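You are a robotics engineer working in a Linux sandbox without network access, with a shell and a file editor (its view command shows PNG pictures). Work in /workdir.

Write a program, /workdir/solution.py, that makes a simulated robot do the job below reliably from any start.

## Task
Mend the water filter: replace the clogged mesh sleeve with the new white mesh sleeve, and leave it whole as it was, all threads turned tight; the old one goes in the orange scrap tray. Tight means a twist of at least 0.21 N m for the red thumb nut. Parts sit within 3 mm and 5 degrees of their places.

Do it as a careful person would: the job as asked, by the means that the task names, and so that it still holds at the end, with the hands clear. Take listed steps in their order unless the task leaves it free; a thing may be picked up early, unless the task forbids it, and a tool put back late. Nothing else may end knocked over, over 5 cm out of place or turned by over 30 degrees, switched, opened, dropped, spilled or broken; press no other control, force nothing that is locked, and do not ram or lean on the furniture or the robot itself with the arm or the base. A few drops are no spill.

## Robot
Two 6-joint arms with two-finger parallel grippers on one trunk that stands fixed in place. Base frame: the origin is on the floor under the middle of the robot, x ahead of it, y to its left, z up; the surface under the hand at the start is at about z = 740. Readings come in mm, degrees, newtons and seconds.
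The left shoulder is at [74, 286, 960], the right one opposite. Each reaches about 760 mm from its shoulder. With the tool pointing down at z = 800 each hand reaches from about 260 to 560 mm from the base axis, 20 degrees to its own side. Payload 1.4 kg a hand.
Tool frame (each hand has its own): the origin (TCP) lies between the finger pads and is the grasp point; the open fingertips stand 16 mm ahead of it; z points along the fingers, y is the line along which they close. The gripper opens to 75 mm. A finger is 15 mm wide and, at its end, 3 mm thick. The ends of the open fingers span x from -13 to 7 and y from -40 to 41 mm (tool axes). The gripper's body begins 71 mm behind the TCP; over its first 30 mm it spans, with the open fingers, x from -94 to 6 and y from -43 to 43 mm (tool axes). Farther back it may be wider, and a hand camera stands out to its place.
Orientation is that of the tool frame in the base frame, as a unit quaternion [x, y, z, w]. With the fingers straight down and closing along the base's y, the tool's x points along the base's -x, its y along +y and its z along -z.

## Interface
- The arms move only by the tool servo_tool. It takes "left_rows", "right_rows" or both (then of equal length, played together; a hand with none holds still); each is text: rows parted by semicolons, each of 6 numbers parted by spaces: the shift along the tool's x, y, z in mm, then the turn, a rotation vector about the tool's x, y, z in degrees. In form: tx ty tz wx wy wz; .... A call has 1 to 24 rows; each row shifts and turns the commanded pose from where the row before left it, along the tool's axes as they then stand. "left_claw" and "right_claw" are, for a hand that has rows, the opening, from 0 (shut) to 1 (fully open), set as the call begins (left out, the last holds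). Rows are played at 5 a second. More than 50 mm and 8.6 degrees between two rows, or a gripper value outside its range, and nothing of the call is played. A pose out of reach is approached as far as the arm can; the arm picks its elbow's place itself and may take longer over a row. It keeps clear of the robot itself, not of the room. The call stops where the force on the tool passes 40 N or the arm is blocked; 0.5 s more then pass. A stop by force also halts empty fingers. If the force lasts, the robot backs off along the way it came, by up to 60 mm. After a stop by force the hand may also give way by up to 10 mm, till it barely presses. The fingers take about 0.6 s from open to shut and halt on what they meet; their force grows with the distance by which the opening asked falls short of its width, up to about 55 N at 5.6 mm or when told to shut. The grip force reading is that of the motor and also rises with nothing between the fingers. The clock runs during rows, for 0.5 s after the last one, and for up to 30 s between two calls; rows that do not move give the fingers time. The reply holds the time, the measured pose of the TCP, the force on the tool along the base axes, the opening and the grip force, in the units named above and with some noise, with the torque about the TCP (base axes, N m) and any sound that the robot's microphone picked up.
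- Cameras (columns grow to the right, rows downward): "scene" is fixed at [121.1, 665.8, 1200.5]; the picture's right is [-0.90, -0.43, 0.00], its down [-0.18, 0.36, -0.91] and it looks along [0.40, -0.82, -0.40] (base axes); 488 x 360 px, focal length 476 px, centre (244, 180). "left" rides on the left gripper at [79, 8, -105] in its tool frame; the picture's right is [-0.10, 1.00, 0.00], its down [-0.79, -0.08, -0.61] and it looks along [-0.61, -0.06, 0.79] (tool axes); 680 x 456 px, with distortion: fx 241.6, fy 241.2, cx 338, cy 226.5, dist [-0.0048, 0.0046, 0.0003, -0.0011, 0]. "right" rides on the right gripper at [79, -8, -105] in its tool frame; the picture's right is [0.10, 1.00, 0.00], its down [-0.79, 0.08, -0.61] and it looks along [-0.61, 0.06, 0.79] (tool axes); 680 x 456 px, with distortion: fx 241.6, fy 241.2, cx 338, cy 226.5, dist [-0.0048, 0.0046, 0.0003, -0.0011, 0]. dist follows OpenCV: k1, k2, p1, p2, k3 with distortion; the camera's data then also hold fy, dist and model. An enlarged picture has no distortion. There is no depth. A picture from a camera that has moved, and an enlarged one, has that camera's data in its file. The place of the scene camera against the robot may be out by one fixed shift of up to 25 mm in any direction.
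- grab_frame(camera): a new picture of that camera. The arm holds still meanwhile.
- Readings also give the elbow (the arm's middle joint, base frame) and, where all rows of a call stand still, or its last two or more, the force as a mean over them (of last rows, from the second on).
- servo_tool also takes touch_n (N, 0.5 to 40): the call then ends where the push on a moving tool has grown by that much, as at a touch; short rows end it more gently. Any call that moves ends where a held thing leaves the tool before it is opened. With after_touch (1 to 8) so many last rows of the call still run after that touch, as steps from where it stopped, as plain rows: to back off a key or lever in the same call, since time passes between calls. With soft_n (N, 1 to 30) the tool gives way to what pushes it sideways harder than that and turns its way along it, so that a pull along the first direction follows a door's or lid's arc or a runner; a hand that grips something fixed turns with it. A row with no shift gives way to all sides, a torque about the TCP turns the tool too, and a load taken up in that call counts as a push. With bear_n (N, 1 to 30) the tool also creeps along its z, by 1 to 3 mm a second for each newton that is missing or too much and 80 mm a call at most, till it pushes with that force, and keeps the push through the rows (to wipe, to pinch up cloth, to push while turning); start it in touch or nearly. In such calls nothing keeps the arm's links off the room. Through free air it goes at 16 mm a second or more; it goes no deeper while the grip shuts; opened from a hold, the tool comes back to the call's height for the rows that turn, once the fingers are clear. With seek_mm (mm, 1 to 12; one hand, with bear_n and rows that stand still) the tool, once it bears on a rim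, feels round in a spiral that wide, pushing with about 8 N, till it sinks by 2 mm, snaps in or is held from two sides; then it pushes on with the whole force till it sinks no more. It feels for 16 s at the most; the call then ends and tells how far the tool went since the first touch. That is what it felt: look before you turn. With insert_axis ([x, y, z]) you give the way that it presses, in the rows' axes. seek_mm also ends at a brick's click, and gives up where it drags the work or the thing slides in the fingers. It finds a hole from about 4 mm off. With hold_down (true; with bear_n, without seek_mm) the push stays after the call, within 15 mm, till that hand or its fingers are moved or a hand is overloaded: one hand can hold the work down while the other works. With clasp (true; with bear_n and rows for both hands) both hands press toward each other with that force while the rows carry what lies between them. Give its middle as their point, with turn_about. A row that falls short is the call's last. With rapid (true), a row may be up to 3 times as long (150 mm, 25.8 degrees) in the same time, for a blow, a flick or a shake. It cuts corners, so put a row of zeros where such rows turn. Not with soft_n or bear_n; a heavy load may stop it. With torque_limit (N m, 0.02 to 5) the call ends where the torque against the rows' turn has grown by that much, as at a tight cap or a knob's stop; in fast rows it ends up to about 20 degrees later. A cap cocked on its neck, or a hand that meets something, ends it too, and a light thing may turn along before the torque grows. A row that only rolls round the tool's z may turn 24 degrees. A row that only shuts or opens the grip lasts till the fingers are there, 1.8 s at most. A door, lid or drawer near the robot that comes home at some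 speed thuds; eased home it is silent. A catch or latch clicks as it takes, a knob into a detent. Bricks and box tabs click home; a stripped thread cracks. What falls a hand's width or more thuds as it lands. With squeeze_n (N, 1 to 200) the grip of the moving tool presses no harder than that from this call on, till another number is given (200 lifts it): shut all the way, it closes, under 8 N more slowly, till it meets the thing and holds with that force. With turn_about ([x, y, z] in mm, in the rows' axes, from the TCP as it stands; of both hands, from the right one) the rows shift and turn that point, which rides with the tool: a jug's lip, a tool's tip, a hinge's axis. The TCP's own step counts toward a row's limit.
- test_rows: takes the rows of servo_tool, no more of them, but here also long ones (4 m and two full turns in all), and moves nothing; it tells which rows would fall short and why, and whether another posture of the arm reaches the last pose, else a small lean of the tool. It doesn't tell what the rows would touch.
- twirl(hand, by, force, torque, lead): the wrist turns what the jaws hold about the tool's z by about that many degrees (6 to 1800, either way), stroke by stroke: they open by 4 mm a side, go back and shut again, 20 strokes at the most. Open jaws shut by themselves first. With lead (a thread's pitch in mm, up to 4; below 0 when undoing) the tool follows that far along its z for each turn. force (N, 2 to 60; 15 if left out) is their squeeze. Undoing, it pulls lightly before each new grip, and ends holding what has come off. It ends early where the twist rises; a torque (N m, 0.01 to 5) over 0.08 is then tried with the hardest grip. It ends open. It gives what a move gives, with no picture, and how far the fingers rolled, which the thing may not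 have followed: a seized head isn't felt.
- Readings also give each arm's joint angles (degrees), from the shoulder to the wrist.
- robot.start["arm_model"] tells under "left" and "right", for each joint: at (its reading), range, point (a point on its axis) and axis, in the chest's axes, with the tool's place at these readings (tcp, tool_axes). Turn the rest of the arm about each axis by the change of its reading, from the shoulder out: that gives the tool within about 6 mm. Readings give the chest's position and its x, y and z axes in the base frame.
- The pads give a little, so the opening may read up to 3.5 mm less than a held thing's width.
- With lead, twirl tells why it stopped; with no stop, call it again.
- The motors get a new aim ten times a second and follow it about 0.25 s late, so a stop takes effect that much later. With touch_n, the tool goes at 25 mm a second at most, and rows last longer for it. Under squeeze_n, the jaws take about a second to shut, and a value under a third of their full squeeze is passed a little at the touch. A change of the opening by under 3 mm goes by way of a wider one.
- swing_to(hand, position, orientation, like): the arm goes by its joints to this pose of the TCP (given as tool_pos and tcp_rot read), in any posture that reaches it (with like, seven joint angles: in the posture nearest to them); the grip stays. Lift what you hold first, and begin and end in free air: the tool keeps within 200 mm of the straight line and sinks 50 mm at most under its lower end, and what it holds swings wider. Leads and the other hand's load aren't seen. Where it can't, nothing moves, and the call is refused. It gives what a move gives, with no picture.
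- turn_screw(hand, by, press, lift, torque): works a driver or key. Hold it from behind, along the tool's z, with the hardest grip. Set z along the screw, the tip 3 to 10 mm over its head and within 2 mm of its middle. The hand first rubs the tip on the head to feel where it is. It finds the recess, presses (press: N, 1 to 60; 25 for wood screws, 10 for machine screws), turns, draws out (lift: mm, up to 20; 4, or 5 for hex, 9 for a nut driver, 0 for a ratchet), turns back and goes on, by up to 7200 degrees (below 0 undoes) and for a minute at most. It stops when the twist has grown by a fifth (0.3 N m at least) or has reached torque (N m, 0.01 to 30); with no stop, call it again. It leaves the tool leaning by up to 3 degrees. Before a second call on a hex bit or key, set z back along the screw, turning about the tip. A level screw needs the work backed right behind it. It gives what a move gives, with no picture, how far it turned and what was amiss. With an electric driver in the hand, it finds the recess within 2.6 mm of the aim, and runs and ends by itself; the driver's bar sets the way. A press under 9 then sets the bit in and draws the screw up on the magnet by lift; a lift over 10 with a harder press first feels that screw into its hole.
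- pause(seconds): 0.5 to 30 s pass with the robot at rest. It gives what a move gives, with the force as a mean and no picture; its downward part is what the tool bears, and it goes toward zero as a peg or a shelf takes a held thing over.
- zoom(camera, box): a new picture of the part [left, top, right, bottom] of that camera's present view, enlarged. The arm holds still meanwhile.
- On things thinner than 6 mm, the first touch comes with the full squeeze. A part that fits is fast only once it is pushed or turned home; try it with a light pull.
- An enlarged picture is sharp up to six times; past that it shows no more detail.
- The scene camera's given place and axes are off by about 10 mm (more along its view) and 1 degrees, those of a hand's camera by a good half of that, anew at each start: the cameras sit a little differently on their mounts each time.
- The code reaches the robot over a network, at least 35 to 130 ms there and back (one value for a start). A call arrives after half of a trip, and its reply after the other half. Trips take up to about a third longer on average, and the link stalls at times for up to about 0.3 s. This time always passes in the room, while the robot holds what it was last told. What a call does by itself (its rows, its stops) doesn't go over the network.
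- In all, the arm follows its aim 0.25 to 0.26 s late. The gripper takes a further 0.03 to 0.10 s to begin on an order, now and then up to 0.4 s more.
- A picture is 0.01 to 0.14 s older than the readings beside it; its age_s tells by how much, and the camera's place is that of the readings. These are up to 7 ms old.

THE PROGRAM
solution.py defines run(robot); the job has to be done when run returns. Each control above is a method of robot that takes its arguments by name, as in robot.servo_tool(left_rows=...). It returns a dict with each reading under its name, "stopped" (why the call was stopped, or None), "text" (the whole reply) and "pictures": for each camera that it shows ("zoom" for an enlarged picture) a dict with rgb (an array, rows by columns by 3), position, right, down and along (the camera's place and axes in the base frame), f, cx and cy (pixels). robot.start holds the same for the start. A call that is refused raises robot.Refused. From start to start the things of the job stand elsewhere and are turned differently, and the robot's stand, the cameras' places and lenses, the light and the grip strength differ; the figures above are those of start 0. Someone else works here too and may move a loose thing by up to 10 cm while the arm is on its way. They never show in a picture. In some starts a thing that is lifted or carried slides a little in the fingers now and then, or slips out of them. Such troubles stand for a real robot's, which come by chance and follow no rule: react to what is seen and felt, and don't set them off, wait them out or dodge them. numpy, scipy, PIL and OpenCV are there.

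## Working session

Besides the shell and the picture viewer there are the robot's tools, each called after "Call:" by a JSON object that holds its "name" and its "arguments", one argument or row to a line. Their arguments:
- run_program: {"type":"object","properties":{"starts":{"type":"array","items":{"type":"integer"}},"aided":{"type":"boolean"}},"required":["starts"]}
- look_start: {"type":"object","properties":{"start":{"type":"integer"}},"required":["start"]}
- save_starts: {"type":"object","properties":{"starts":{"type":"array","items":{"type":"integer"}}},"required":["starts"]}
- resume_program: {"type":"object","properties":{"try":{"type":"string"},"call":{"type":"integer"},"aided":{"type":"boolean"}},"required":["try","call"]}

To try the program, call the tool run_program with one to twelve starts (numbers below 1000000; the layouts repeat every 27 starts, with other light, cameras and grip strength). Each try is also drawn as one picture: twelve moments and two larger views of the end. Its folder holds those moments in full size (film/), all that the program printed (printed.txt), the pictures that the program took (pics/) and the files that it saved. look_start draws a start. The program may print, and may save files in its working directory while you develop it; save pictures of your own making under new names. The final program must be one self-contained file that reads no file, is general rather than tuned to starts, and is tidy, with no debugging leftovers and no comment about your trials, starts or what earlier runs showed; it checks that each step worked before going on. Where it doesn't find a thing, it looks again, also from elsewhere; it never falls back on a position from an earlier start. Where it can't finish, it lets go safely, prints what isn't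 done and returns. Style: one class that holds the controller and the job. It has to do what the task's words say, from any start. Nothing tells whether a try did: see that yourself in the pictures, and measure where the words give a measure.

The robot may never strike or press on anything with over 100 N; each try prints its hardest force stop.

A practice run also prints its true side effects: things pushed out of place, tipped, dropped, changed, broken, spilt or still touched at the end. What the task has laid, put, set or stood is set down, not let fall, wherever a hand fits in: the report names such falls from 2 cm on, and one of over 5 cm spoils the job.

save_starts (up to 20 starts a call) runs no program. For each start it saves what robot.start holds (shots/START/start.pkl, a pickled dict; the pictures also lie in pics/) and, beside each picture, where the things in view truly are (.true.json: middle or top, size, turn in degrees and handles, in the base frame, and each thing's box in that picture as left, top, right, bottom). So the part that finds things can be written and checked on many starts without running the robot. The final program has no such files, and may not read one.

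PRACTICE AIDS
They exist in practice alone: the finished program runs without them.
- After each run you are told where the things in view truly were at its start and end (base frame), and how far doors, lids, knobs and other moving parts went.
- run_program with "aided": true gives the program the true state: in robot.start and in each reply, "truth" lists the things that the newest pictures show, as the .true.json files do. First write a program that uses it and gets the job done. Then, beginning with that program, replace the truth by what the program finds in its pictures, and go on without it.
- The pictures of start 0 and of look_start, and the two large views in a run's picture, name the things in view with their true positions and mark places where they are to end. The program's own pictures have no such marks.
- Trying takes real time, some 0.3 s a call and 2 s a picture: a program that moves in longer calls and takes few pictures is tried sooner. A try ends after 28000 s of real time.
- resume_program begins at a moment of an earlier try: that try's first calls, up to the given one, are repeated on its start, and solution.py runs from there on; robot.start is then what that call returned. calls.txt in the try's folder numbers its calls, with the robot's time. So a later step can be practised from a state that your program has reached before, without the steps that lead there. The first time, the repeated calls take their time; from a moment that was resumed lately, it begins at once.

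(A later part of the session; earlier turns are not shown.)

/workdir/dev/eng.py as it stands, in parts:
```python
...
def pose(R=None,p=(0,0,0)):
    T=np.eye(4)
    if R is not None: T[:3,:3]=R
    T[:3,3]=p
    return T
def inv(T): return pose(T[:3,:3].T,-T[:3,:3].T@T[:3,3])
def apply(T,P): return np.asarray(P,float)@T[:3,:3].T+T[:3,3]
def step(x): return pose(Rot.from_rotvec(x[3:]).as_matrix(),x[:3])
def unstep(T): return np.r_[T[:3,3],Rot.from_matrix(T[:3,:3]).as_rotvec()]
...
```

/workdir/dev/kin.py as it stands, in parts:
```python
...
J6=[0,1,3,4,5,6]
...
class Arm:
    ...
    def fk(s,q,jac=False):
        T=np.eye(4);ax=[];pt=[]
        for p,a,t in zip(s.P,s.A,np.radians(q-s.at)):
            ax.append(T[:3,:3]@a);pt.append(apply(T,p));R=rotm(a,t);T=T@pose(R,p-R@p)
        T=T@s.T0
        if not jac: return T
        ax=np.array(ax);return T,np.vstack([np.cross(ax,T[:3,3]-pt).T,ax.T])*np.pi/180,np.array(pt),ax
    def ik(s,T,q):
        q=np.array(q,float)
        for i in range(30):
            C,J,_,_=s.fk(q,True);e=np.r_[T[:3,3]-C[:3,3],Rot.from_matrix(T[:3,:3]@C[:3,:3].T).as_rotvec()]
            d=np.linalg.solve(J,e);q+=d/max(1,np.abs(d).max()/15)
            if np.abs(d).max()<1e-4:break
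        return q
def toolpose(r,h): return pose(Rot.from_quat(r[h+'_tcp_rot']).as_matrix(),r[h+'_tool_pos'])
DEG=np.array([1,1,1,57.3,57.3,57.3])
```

View /workdir/dev/m.png

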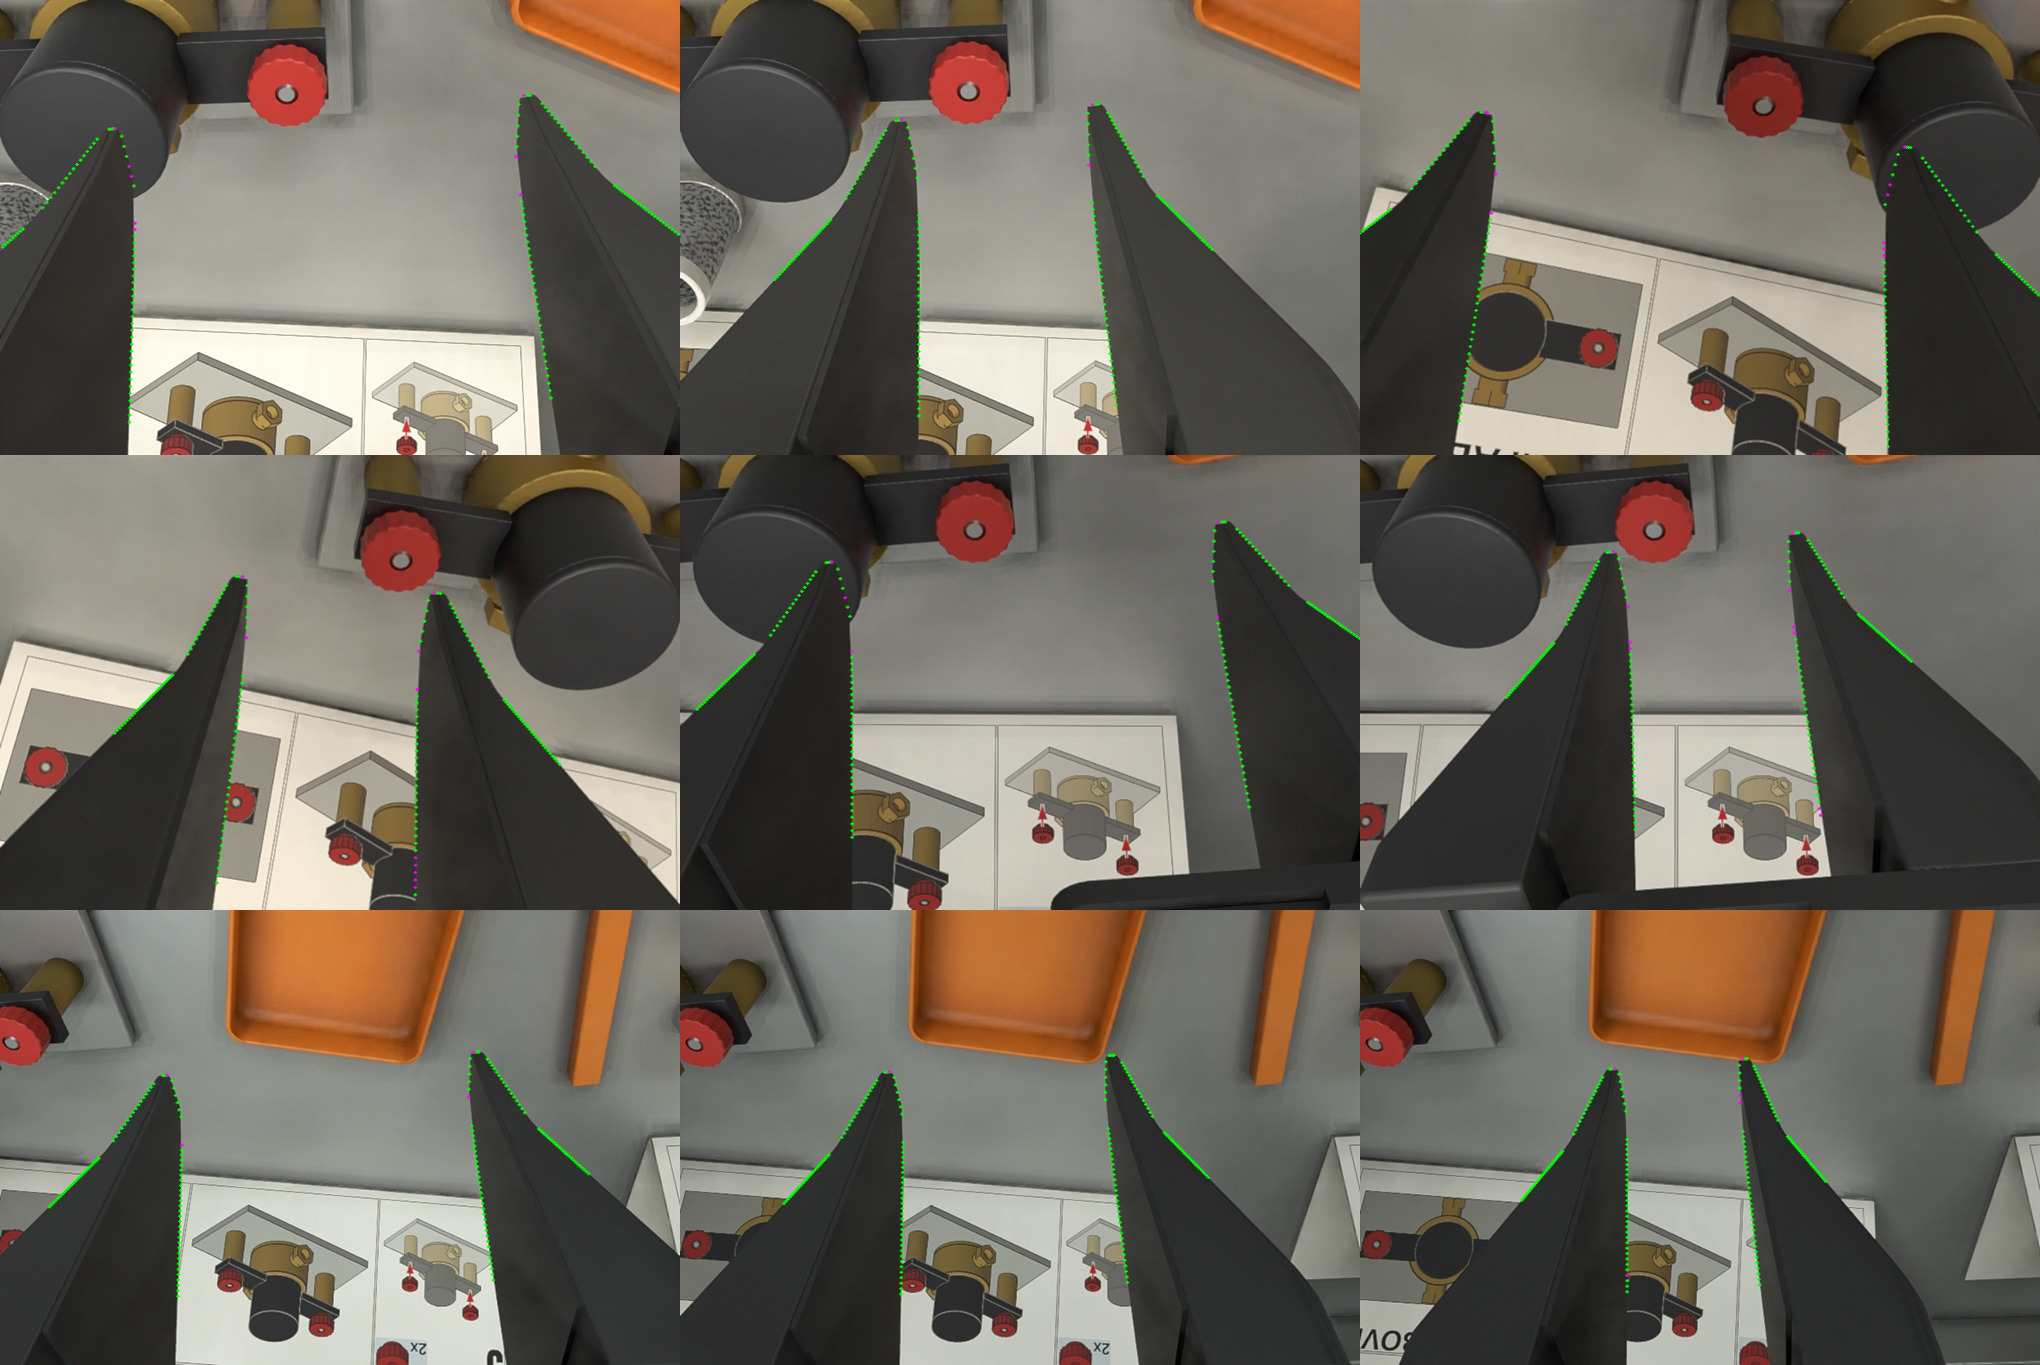

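```bash
cd /workdir; export OMP_NUM_THREADS=1; cat > dev/fric.py <<'EOF'
from kin import *
np.set_printoptions(linewidth=220,suppress=True,precision=2,formatter={'float':lambda x:'%6.2f'%x})
for run,h in (('006_start18','left'),('007_start14','right'),('007_start16','left')):
    L=pickle.load(open(f'runs/{run}/log.pkl','rb'));A=Arm(L['start'],h);qp=A.at
    print(run,h)
    for e in L['log'][:(75 if run<'007' else 999)]:
        if e['kind']=='move' and e['h']==h:
            r=e['reply'];q=A.ik(toolpose(r,h),np.array(r[h+'_joint angles'])[J6]);qc=A.ik(pose(e['R'],e['p']),q)
            J=A.fk(q,True)[1]*180/np.pi;tau=J.T@np.r_[np.array(r[h+'_force'])/1000,r[h+'_moment']]
            print(qc-qp,'lag',qc-q,'tau',tau);qp=qc
EOF
python3 dev/fric.py
```

```text
006_start18 left
[-18.63   5.16   5.20  -9.94  -0.72 -43.56] lag [ -0.44   0.52   0.49  -0.63  -0.52  -0.73] tau [  0.25  -0.21  -0.11   0.12  -0.11   0.03]
[  0.00   0.00  -0.00   0.00   0.00   0.00] lag [ -0.34   0.44   0.54  -0.70  -0.39  -0.38] tau [  0.21  -0.25   0.02   0.26  -0.05   0.03]
[  5.44  -2.98   3.61  -0.63  -0.00 -39.56] lag [  0.34  -0.81   0.47  -0.47  -0.00  -0.59] tau [  0.14  -0.14  -0.40  -0.22  -0.04   0.00]
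[  2.72  -6.61   7.44  -0.83  -0.00 -42.28] lag [ -0.02  -0.81   0.46  -0.42  -0.02  -0.69] tau [  0.13  -0.08  -0.42  -0.31  -0.06  -0.05]
[  0.00   0.00   0.00   0.00   0.00   0.00] lag [ -0.02  -0.81   0.46  -0.42  -0.02  -0.69] tau [ -0.04  -0.21  -0.55  -0.32   0.06  -0.04]
[ -0.00   0.00   0.00  -0.00   0.00   0.00] lag [ -0.03  -0.78   0.46  -0.44  -0.02  -0.70] tau [ -0.01  -0.01  -0.21  -0.19   0.00  -0.01]
[-13.86   7.60  -8.62   1.03   0.00 121.14] lag [ -0.11  -0.96   0.61  -0.06  -0.06   0.67] tau [  0.27  -0.11  -0.41  -0.28  -0.20   0.09]
[ -3.50  -6.07   6.97  -0.90  -0.00  41.50] lag [ -0.17  -0.79   0.39  -0.49  -0.10   0.56] tau [  0.12  -0.19  -0.49  -0.26  -0.17   0.02]
[  5.91   7.56  -8.79   1.23   0.00 -59.09] lag [  0.35   0.40  -0.29   0.15   0.04  -0.45] tau [ -0.18   0.07   0.57   0.44   0.13  -0.06]
[  0.00  -0.00   0.00   0.00   0.00   0.00] lag [  0.34   0.48  -0.35   0.23   0.00  -0.47] tau [ -0.01   0.11   0.83   0.65   0.07  -0.04]
[  0.00   0.00  -0.00   0.00   0.00   0.00] lag [  0.24   0.46  -0.37   0.27   0.00  -0.34] tau [  0.09  -0.04   0.33   0.36  -0.02  -0.02]
[ -0.00   0.00   0.00  -0.00   0.00  -0.00] lag [  0.27   0.45  -0.36   0.27   0.00  -0.42] tau [  0.21   0.33   0.47   0.18  -0.10   0.04]
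[  0.00   0.00  -0.00   0.00   0.00   0.00] lag [  0.29   0.44  -0.34   0.27   0.00  -0.39] tau [  0.06   0.07   0.38   0.28  -0.01   0.03]
[ 10.99  21.05 -18.31  -2.74  -0.00  10.99] lag [  0.32   1.15  -1.21  -0.19   0.26   0.44] tau [ -0.14   0.18   0.68   0.59   0.11  -0.09]
[ -0.13   0.43  -0.68   0.25   0.00  -0.13] lag [  0.26   1.09  -1.09   0.00   0.26   0.38] tau [  0.10   0.69   1.49   1.04   0.01  -0.04]
[ -0.13   0.43  -0.69   0.26   0.00  -0.13] lag [  0.05   1.08  -1.01   0.24   0.09   0.17] tau [  0.05   0.25   0.68   0.52   0.05  -0.11]
[ -0.13   0.43  -0.69   0.26   0.00  -0.13] lag [ -0.02   1.03  -1.00   0.43   0.14   0.09] tau [  0.01   0.55   0.90   0.57   0.06  -0.09]
[ -0.13   0.44  -0.70   0.27   0.00  -0.13] lag [ -0.06   1.07  -0.91   0.72   0.18  -0.06] tau [  0.31   0.37   0.75   0.49  -0.10  -0.03]
[ -0.13   0.44  -0.71   0.27   0.00  -0.13] lag [ -0.18   1.08  -1.01   0.80   0.18  -0.19] tau [ -0.05   0.50   1.23   0.88   0.08  -0.09]
[ -0.13   0.45  -0.72   0.28   0.00  -0.13] lag [ -0.22   1.02  -1.10   1.06   0.13  -0.34] tau [  0.05  -0.02   0.51   0.54  -0.02  -0.02]
[ -0.12   0.45  -0.73   0.28   0.00  -0.12] lag [ -0.31   1.11  -1.10   1.07   0.07  -0.42] tau [  0.03   0.43   0.86   0.60   0.02  -0.02]
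[  0.12  -0.45   0.73  -0.28  -0.00   0.12] lag [ -0.16   0.67  -0.36   0.83   0.17  -0.28] tau [  0.20  -0.23   0.09   0.24  -0.13   0.02]
[  0.13  -0.45   0.72  -0.28  -0.00   0.13] lag [ -0.13   0.22   0.06   0.44   0.13  -0.25] tau [  0.02  -0.09  -0.18  -0.14  -0.02   0.01]
[  0.13  -0.44   0.71  -0.27  -0.00   0.13] lag [ -0.16  -0.12   0.25   0.33   0.14  -0.17] tau [  0.01  -0.56  -1.36  -1.03  -0.04   0.05]
[  0.13  -0.44   0.70  -0.27  -0.00   0.13] lag [ -0.03  -0.59   0.30  -0.01   0.16   0.09] tau [  0.19  -0.38  -0.91  -0.66  -0.12   0.09]
[  0.13  -0.43   0.69  -0.26  -0.00   0.13] lag [  0.07  -0.79   0.06  -0.09   0.18   0.19] tau [ -0.08  -0.37  -0.89  -0.65   0.01   0.06]
[  0.13  -0.43   0.69  -0.26  -0.00   0.13] lag [  0.13  -1.12   0.41  -0.42   0.09   0.25] tau [ -0.39  -0.57  -1.19  -0.80   0.11   0.04]
[  0.13  -0.43   0.68  -0.25  -0.00   0.13] lag [  0.25  -1.07   0.44  -0.54   0.24   0.36] tau [ -0.18  -0.07  -0.73  -0.66   0.06   0.03]
[  0.13  -0.42   0.67  -0.25  -0.00   0.13] lag [  0.22  -1.18   0.62  -0.62   0.24   0.34] tau [  0.10  -0.31  -0.67  -0.46  -0.05   0.00]
[  0.13  -0.42   0.66  -0.24  -0.00   0.13] lag [  0.32  -1.03   0.36  -0.50   0.25   0.43] tau [  0.03  -0.54  -1.14  -0.78  -0.04   0.05]
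[  0.13  -0.42   0.65  -0.24  -0.00   0.13] lag [  0.28  -0.89   0.21  -0.48   0.25   0.40] tau [ -0.14   0.26   0.01  -0.17   0.10  -0.03]
[  0.14  -0.41   0.65  -0.23  -0.00   0.14] lag [  0.31  -1.19   0.52  -0.51   0.25   0.42] tau [ -0.05  -0.20  -0.65  -0.50  -0.01   0.01]
[  0.14  -0.41   0.64  -0.23  -0.00   0.14] lag [  0.35  -1.06   0.36  -0.47   0.25   0.47] tau [ -0.27   0.17  -0.35  -0.45   0.08  -0.02]
[ -0.27   0.83  -1.29   0.46   0.00  -0.27] lag [  0.12  -0.27  -0.87  -0.03   0.25   0.24] tau [  0.02   0.29   0.20  -0.00   0.02  -0.03]
[ -0.27   0.84  -1.32   0.48   0.00  -0.27] lag [ -0.06   0.50  -0.56   0.33   0.25  -0.06] tau [  0.17   0.12   0.37   0.28  -0.05  -0.01]
[ -0.24  -0.23   0.36  -0.13   0.00  -0.24] lag [ -0.21   0.30  -0.16   0.23   0.19  -0.32] tau [ -0.14  -0.26  -0.48  -0.32   0.01   0.03]
[ -0.24  -0.23   0.36  -0.13   0.00  -0.24] lag [ -0.32   0.05   0.16   0.15   0.19  -0.55] tau [  0.50  -0.01  -0.38  -0.41  -0.24   0.11]
[ -0.24  -0.23   0.35  -0.13   0.00  -0.24] lag [ -0.34  -0.17   0.40  -0.02   0.15  -0.57] tau [  0.22  -0.03  -0.53  -0.52  -0.16   0.11]
[ -0.25  -0.22   0.35  -0.13   0.00  -0.25] lag [ -0.19  -0.43   0.43  -0.15   0.21  -0.53] tau [  0.18  -0.23  -0.03   0.16  -0.09   0.04]
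[ -0.25  -0.22   0.34  -0.12   0.00  -0.25] lag [ -0.27  -0.62   0.61  -0.30   0.16  -0.61] tau [  0.24  -0.38  -0.92  -0.67  -0.15   0.12]
[ -0.25  -0.22   0.34  -0.12   0.00  -0.25] lag [ -0.33  -0.85   0.36  -0.48   0.12  -0.68] tau [ -0.04  -0.19  -0.79  -0.64  -0.07   0.13]
[ -0.25  -0.22   0.34  -0.12   0.00  -0.25] lag [ -0.28  -1.02   0.58  -0.53   0.12  -0.63] tau [  0.19  -0.33  -0.72  -0.49  -0.09   0.09]
[ -0.25  -0.21   0.33  -0.12   0.00  -0.25] lag [ -0.33  -0.99   0.32  -0.41   0.17  -0.55] tau [  0.47  -0.17  -0.95  -0.79  -0.27   0.15]
[  0.25   0.21  -0.33   0.12  -0.00   0.25] lag [ -0.14  -0.79  -0.04  -0.25   0.17  -0.37] tau [  0.11  -0.06  -0.74  -0.70  -0.10   0.11]
[  0.25   0.22  -0.34   0.12  -0.00   0.25] lag [ -0.06  -0.55  -0.33  -0.18   0.17  -0.18] tau [ -0.15   0.16  -0.23  -0.33   0.08  -0.01]
[  0.25   0.22  -0.34   0.12  -0.00   0.25] lag [  0.08  -0.52  -0.44  -0.27   0.12   0.08] tau [ -0.26   0.13  -0.02  -0.10   0.13  -0.05]
[  0.25   0.22  -0.34   0.12  -0.00   0.25] lag [  0.26  -0.22  -0.71  -0.09   0.27   0.38] tau [ -0.18   0.34   0.78   0.54   0.13  -0.09]
[  0.25   0.22  -0.35   0.13  -0.00   0.25] lag [  0.26  -0.05  -0.49   0.08   0.11   0.37] tau [ -0.10   0.49   1.18   0.83   0.08  -0.13]
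[  0.24   0.23  -0.35   0.13  -0.00   0.24] lag [  0.43   0.21  -0.64   0.13   0.16   0.55] tau [ -0.18   0.07   0.58   0.51   0.14  -0.11]
[  0.24   0.23  -0.36   0.13  -0.00   0.24] lag [  0.30   0.43  -0.63   0.31   0.20   0.41] tau [  0.06  -0.06   0.38   0.42  -0.03  -0.06]
[  0.24   0.23  -0.36   0.13  -0.00   0.24] lag [  0.33   0.74  -0.65   0.53   0.19   0.44] tau [ -0.49   0.13   0.81   0.72   0.25  -0.13]
[  0.24   0.23  -0.37   0.14  -0.00   0.24] lag [  0.32   0.92  -0.98   0.68   0.18   0.43] tau [ -0.18   0.08   0.51   0.45   0.16  -0.09]
[  0.24   0.24  -0.37   0.14  -0.00   0.24] lag [  0.25   0.88  -0.83   0.57   0.18   0.37] tau [ -0.14   0.37   1.28   1.00   0.10  -0.15]
[  0.24   0.24  -0.38   0.14  -0.00   0.24] lag [  0.26   0.96  -0.90   0.66   0.12   0.48] tau [  0.09   0.54   1.05   0.66  -0.00  -0.09]
[  0.24   0.24  -0.38   0.14  -0.00   0.24] lag [  0.26   0.80  -0.54   0.52   0.22   0.48] tau [ -0.29   0.26   0.87   0.69   0.11  -0.09]
[ -0.48  -0.48   0.76  -0.28   0.00  -0.48] lag [ -0.02   0.40   0.12   0.36   0.16  -0.02] tau [ -0.28  -0.08  -0.29  -0.24   0.11  -0.00]
[ -0.48  -0.47   0.74  -0.27   0.00  -0.48] lag [ -0.33  -0.03   0.13   0.21   0.09  -0.44] tau [ -0.11  -0.59  -0.62  -0.21  -0.03   0.03]
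[  0.00  -0.06  -0.37   0.42   0.00   0.00] lag [ -0.30  -0.15  -0.15   0.52   0.14  -0.41] tau [ -0.12   0.33   0.10  -0.13   0.09  -0.01]
[  0.00  -0.05  -0.37   0.43   0.00   0.00] lag [ -0.26  -0.16  -0.57   0.74   0.26  -0.37] tau [  0.28  -0.02   0.13   0.14  -0.13   0.01]
[ -0.00  -0.05  -0.38   0.43   0.00  -0.00] lag [ -0.32  -0.28  -0.58   0.66   0.11  -0.43] tau [  0.33   0.42   0.42   0.13  -0.13   0.04]
[  0.00  -0.05  -0.38   0.43   0.00   0.00] lag [ -0.28  -0.34  -0.59   0.64   0.17  -0.39] tau [  0.16   0.42   0.54   0.23  -0.08  -0.00]
[ -0.00  -0.04  -0.39   0.43   0.00  -0.00] lag [ -0.28  -0.26  -0.70   0.66   0.17  -0.40] tau [  0.42   0.40   0.30  -0.01  -0.17   0.04]
007_start14 right
[  4.42  11.20  -3.37  -8.67   0.46   4.37] lag [  0.41   0.39  -0.41  -0.72   0.33   0.30] tau [  0.13   0.44   0.87   0.56  -0.04  -0.04]
[ -0.00   0.00   0.00  -0.00   0.00  -0.00] lag [  0.40   0.38  -0.37  -0.74   0.33   0.29] tau [  0.17   0.06   0.58   0.55  -0.09  -0.06]
[  0.00  -0.00  -0.00   0.00   0.00   0.00] lag [  0.23   0.37  -0.34  -0.67   0.27   0.24] tau [  0.23   0.30   0.84   0.58  -0.05  -0.10]
[  0.00   0.00  -0.00  -0.00  -0.00   0.00] lag [  0.23   0.33  -0.30  -0.68   0.27   0.23] tau [  0.07   0.19   0.60   0.46  -0.00  -0.12]
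[  5.16   9.00 -10.97   1.97  -0.00   5.16] lag [  0.31   0.98  -1.19   0.74   0.32   0.42] tau [  0.22   0.09   0.48   0.38  -0.02  -0.04]
[  2.76  21.92 -32.79  10.87  -0.00   2.76] lag [  0.38   1.12  -0.41   0.55   0.44   0.49] tau [ -0.08  -0.33  -0.05   0.18  -0.08  -0.01]
[ -0.00  -1.92  12.68 -10.76   0.00  -0.00] lag [  0.27   0.40   0.38  -0.32   0.36   0.39] tau [  0.35  -0.16  -0.12  -0.03  -0.17   0.04]
[ -7.73 -10.11  17.76  -7.65   0.00  -7.73] lag [ -0.13  -0.49  -0.12  -0.13   0.34  -0.24] tau [  0.30  -0.33  -0.83  -0.64  -0.22   0.14]
[ -0.00   1.27   4.75  -6.01   0.00  -0.00] lag [ -0.13   0.82   0.22  -0.38   0.39  -0.25] tau [  0.03  -0.01  -0.04  -0.03  -0.07   0.02]
[  2.75   1.85  -3.20   1.35   0.00 -27.25] lag [  0.30   1.24  -0.87   0.84   0.28  -0.52] tau [ -0.32   0.01   0.32   0.31   0.05   0.01]
[ -4.80  -5.74   9.82  -4.08  -0.00  55.20] lag [ -0.75   0.12   0.21  -2.50   2.37   0.92] tau [  0.70  -1.31  -0.89  -0.05  -0.51   0.03]
[ -0.80  -5.52   6.66  -1.15  -0.00  29.20] lag [ -0.32  -0.78   0.22  -0.35   0.66   0.10] tau [ -0.10  -0.10  -0.65  -0.53   0.00   0.05]
[  8.47   9.25 -19.91  10.66   0.00 -111.53] lag [  0.29  -0.44   0.21  -0.02   0.62  -0.38] tau [ -0.29   0.08  -0.00  -0.07   0.07   0.01]
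[  6.37  17.00 -33.06  16.07   0.00   6.37] lag [  0.35   0.49   0.62  -0.03   0.55   0.44] tau [ -0.14   0.46   0.84   0.88   0.02   0.01]
[ -7.00 -14.99  27.34 -12.35  -0.00  98.00] lag [ -0.23  -0.94   0.03  -0.18   0.30   0.36] tau [ -0.28  -0.11  -0.89  -0.91   0.04   0.17]
[  0.22  -5.20   8.82  -3.63  -0.00  25.22] lag [ -0.12  -0.97   0.31  -0.45   0.13   0.24] tau [ -0.60  -0.15  -0.71  -0.64   0.18   0.09]
[ -0.51  -7.63  21.70 -14.07   0.00 -70.51] lag [  0.32  -0.80   0.29  -0.50   0.19  -0.48] tau [ -0.16   0.01  -0.52  -0.46   0.06   0.05]
[ 10.11   5.42  -8.77   3.35  -0.00  10.11] lag [  0.09   0.13   0.56  -0.03   0.13  -0.03] tau [ -0.21   0.48   0.92   0.57   0.13  -0.11]
[-14.82   4.30 -14.15   9.85   0.00 -14.82] lag [ -0.59   0.74  -0.65   0.54   0.13  -0.94] tau [  0.07   0.26   0.50   0.36  -0.04   0.01]
[ -0.19 -18.88  13.32   5.57   0.00  -0.19] lag [ -0.38  -0.31  -0.46   1.15   0.16  -0.61] tau [  0.36  -0.24  -0.53  -0.34  -0.21   0.08]
[-38.98 -23.59  18.97   4.62   0.00 -38.98] lag [ -0.28  -0.34  -0.08   0.67  -0.20  -0.51] tau [  0.15   0.23   0.32  -0.03  -0.15   0.08]
007_start16 left
[-45.95  -9.05  14.29  -4.67   0.67 -45.68] lag [  0.04   0.57   0.15  -0.75   0.23  -0.19] tau [  0.20  -0.22   0.13   0.38  -0.16   0.08]
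[ 38.98  23.58 -18.96  -4.63  -0.00  38.98] lag [  0.29   0.70  -0.76  -0.46   0.46   0.52] tau [ -0.03   0.31   1.19   0.89   0.10  -0.16]
[  0.00  -0.00   0.00  -0.00   0.00   0.00] lag [  0.29   0.71  -0.61  -0.46   0.50   0.53] tau [  0.27   0.29   0.73   0.50  -0.11  -0.07]
[ -0.00   0.00   0.00  -0.00   0.00  -0.00] lag [  0.36   0.38  -0.25  -0.50   0.50   0.59] tau [ -0.08   0.23   0.30   0.12   0.06  -0.05]
[  0.00   0.00  -0.00   0.00   0.00   0.00] lag [  0.34   0.46  -0.34  -0.39   0.44   0.57] tau [ -0.09   0.21   0.27   0.12   0.04  -0.06]
[  2.88   6.01  -6.43   0.41  -0.00   2.88] lag [  0.25   0.76  -0.76  -0.25   0.45   0.60] tau [ -0.10   0.16   0.83   0.73   0.07  -0.11]
[  3.17  19.42 -27.36   7.94  -0.00   3.17] lag [  0.36   0.93  -0.78   0.68   0.51   0.70] tau [  0.15   0.92   1.32   0.97   0.02  -0.16]
[  0.00  -0.62  10.21  -9.59   0.00   0.00] lag [  0.33   0.82   0.44  -0.58   0.49   0.67] tau [ -0.28   0.27   0.14   0.02   0.12  -0.07]
[ -8.08  -8.60  14.73  -6.14   0.00  -8.08] lag [  0.03  -0.96   0.28  -0.68   0.40  -0.31] tau [ -0.26  -0.16  -0.82  -0.72   0.02   0.11]
[  0.00   1.44   4.54  -5.98   0.00   0.00] lag [ -0.01   0.41   0.53  -0.80   0.45  -0.35] tau [  0.03  -0.78  -0.69  -0.18  -0.08   0.05]
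[  2.85   1.56  -2.66   1.10   0.00 -27.15] lag [  0.37   0.95  -0.17   0.85   0.18  -0.67] tau [ -0.18   0.47   0.84   0.51   0.10   0.00]
[ -5.04  -5.17   8.69  -3.52  -0.00  54.96] lag [ -0.75   0.18   0.20  -2.66   2.76   1.04] tau [  0.39  -1.29  -1.04  -0.18  -0.41  -0.03]
[ -0.95  -5.37   6.25  -0.88  -0.00  29.05] lag [ -0.16  -0.68   0.02  -0.29   0.62   0.51] tau [ -0.20  -0.18  -0.53  -0.38   0.03   0.05]
[  8.92   8.18 -17.89   9.71   0.00 -111.08] lag [  0.17  -0.28   0.16   0.60   0.18  -0.65] tau [ -0.43  -0.33  -0.68  -0.51   0.19  -0.06]
[  6.74  13.48 -25.89  12.41  -0.00   6.74] lag [  0.04   1.17  -1.29   0.98   0.16   0.55] tau [  0.19   0.61   1.16   1.02  -0.10   0.04]
[ -7.34 -11.71  20.63  -8.92  -0.00  97.66] lag [ -0.06  -0.64  -0.54   0.07   0.25   0.64] tau [ -0.07   0.15  -0.11  -0.22   0.03   0.01]
[  0.14  -4.86   8.05  -3.18  -0.00  25.14] lag [  0.03  -0.86  -0.07  -0.20   0.09   0.80] tau [ -0.17  -0.07  -0.68  -0.63   0.02   0.12]
[ -0.76  -7.04  20.53 -13.49   0.00 -70.76] lag [  0.20  -0.78   0.24  -0.64   0.12  -0.37] tau [ -0.14  -0.22  -0.61  -0.40   0.05   0.07]
[ 10.58   4.70  -7.41   2.72  -0.00  10.58] lag [  0.19   0.83  -0.80   0.86   0.08   0.64] tau [ -0.27   0.31   0.75   0.51   0.14  -0.10]
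[-15.13   4.79 -14.84  10.05   0.00 -15.13] lag [ -0.12   0.89  -0.85   0.99  -0.07  -0.46] tau [  0.26   0.16   0.71   0.59  -0.09  -0.02]
[  2.03 -16.21   8.84   7.38  -0.00   2.03] lag [  0.26  -0.64  -0.02   1.07   0.01   0.60] tau [  0.03  -0.38  -1.15  -0.87  -0.04   0.05]
```

```bash
cd /workdir; export OMP_NUM_THREADS=1; cat > dev/cal3.py <<'EOF'
from kin import *
from scipy.optimize import least_squares
np.set_printoptions(linewidth=200,suppress=True,precision=2)
out=pickle.load(open('dev/cal1.pkl','rb'))
F=pose(p=[390,10,740])
ADD={('007_start16','right'):[3.7,2.6,-3,-.36,-.01,.07],('007_start16','left'):[-2.94,3.02,-1.3,0,.24,-.24],('007_start14','right'):[-.7,-.3,3.6,.21,-.15,.23],('007_start14','left'):[-3.3,-3.6,-12.7,-.1,-.6,.95]}
for (run,h),(am,rows) in out.items():
    A=Arm({'arm_model':am},h)
    X0=step(np.mean([unstep(inv(r[1])@r[2]) for r in rows],0));X1=step(np.array(ADD[run,h])/DEG)@X0
    Q=[A.ik(r[1],r[0]) for r in rows]
    DI=[];d=np.zeros(6);qp=Q[0]-[3,6,-6,0,0,3]
    for q in Q: d=np.clip(d+(q-qp)/0.15,-1,1);DI.append(d);qp=q
    def tau(q):
        T,J,pt,ax=A.fk(q,True)
        ms=[(0.8,(pt[1]+pt[2])/2,1),(0.8,(pt[2]+pt[3])/2,2),(0.4,pt[4],3),(0.8,apply(T,[-44,0,-110]),5)]
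        return np.array([sum(np.cross(p-pt[i],[0,0,-9.8e-3*m])@ax[i] for m,p,k in ms if k>=i) for i in range(6)])
    TA=[tau(q) for q in Q];TA=[t-np.mean(TA,0) for t in TA]
    B=[5]*6+[.5]*3+[.3]*3+[6,6,6,.3,.3,1]
    for name,s in (('base',B+[1e-3]*12),('back',B+[1e-3]*6+[.3]*6),('grav+back',B+[.5]*6+[.3]*6)):
        s=np.array(s)
        def errs(x):
            x=x*s;E=[]
            for r,q,t,d in zip(rows,Q,TA,DI):
                Tt=F@step(x[12:18]/DEG)@inv(F)@A.fk(q+x[:6]+x[18:24]*t+x[24:30]*d);X=step(x[6:12]/DEG)@X1
                E.append(unstep(inv(F@inv(r[3])@inv(X))@Tt)*DEG)
            return np.array(E)
        use=np.array([r[5]>0.68 for r in rows])
        sol=least_squares(lambda x:np.r_[(errs(x)[use]/[.3,.3,.3,.1,.1,.1]).ravel(),x],np.zeros(30),loss='soft_l1')
        E=errs(sol.x);x=sol.x*s
        print(run,h,name,'rms',np.sqrt((E[use]**2).mean(0)),'dq',x[:6],'X',x[6:12],'base',x[12:18],'c',x[18:24],'b',x[24:])
EOF
python3 dev/cal3.py
```

```text
007_start16 right base rms [0.53 0.61 0.27 0.08 0.09 0.19] dq [-0.31  1.53  0.39 -0.92 -0.86 -2.56] X [ 0.41 -0.74 -0.    0.01 -0.04  0.12] base [ 2.9   1.72 10.82  0.25 -1.04  0.14] c [-0.  0. -0. -0.  0.  0.] b [-0. -0.  0. -0. -0. -0.]
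007_start16 right back rms [0.49 0.32 0.22 0.07 0.06 0.09] dq [-0.37  1.29  0.34 -0.93 -1.03 -2.32] X [-0.01 -0.01 -0.01 -0.04  0.04 -0.01] base [ 1.92 -0.16  8.59 -0.12 -0.99  0.31] c [ 0.  0. -0. -0. -0. -0.] b [-0.13 -0.02  0.   -0.07 -0.03 -0.07]
007_start16 right grav+back rms [0.5  0.28 0.21 0.07 0.07 0.1 ] dq [-0.3   0.84  0.64 -0.87 -0.98 -2.18] X [ 0.03  0.01 -0.01 -0.02  0.04 -0.01] base [ 2.73  0.12  6.66 -0.11 -0.89  0.37] c [-0.    0.05 -0.09 -0.07 -0.01 -0.  ] b [-0.12 -0.01  0.01 -0.07 -0.03 -0.06]
007_start16 left base rms [0.72 0.57 0.23 0.05 0.1  0.19] dq [ 0.84  0.59 -0.52 -1.75  1.2   3.3 ] X [ 0.17  0.89  0.03 -0.01 -0.01 -0.14] base [-6.28  2.72  3.58 -0.24 -0.18  0.18] c [ 0.  0.  0. -0. -0. -0.] b [-0. -0.  0.  0.  0. -0.]
007_start16 left back rms [0.5  0.33 0.2  0.05 0.09 0.08] dq [ 0.75  0.49 -0.57 -1.72  0.96  3.39] X [-0.6   0.18  0.05 -0.03 -0.01 -0.06] base [-7.06  3.88  2.5   0.   -0.2   0.09] c [ 0.  0.  0. -0. -0.  0.] b [-0.14  0.02  0.05  0.03  0.07 -0.09]
007_start16 left grav+back rms [0.47 0.31 0.18 0.06 0.09 0.09] dq [ 0.82  0.08 -0.24 -1.67  1.    3.47] X [-0.54  0.17  0.04 -0.04 -0.01 -0.06] base [-5.92  3.45  0.97 -0.02 -0.15  0.08] c [ 0.    0.06 -0.02 -0.14 -0.09  0.  ] b [-0.13  0.02  0.05  0.03  0.07 -0.08]
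007_start14 right base rms [0.81 0.69 0.22 0.07 0.12 0.18] dq [ 1.34  0.47 -0.73 -2.92  1.48 -4.54] X [ 0.35 -0.48  0.   -0.01 -0.03  0.09] base [-11.44  -0.8    2.94   0.2    0.1   -0.77] c [-0.  0.  0. -0. -0.  0.] b [-0. -0.  0. -0.  0. -0.]
007_start14 right back rms [0.54 0.4  0.23 0.08 0.11 0.1 ] dq [ 1.18  0.31 -0.76 -2.93  1.25 -4.39] X [-0.44  0.11  0.02 -0.01 -0.01 -0.04] base [-12.82  -1.71   1.48  -0.09   0.09  -0.57] c [-0.  0.  0. -0. -0. -0.] b [-0.15 -0.    0.02 -0.    0.03 -0.04]
007_start14 right grav+back rms [0.52 0.39 0.2  0.07 0.12 0.1 ] dq [ 1.27 -0.03 -0.56 -2.81  1.32 -4.33] X [-0.38  0.14  0.03 -0.    0.   -0.05] base [-11.76  -1.43  -0.08  -0.04   0.14  -0.61] c [-0.    0.05 -0.03 -0.33 -0.05  0.  ] b [-0.14 -0.    0.03 -0.    0.03 -0.03]
007_start14 left base rms [0.61 0.5  0.32 0.08 0.11 0.18] dq [ 0.61  0.04  0.14 -0.51  1.71  2.25] X [ 0.01  1.01  0.01  0.01 -0.01 -0.15] base [ 0.18 -0.45  0.75  0.02 -0.05  0.02] c [-0.  0.  0. -0.  0.  0.] b [-0. -0.  0. -0. -0. -0.]
007_start14 left back rms [0.46 0.34 0.23 0.06 0.1  0.11] dq [ 0.45  0.02 -0.07 -0.48  1.55  2.25] X [-0.41  0.07  0.01  0.05  0.06 -0.03] base [-1.22  0.79 -0.34  0.27 -0.1   0.03] c [ 0.  0.  0.  0. -0. -0.] b [-0.13 -0.03  0.01 -0.07 -0.01 -0.07]
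007_start14 left grav+back rms [0.41 0.33 0.21 0.06 0.1  0.11] dq [ 0.49 -0.31  0.24 -0.49  1.6   2.31] X [-0.39  0.04  0.02  0.03  0.06 -0.02] base [-0.46  0.28 -1.31  0.23 -0.04  0.  ] c [ 0.    0.04  0.18 -0.05 -0.    0.  ] b [-0.12 -0.02  0.04 -0.05 -0.01 -0.06]
```

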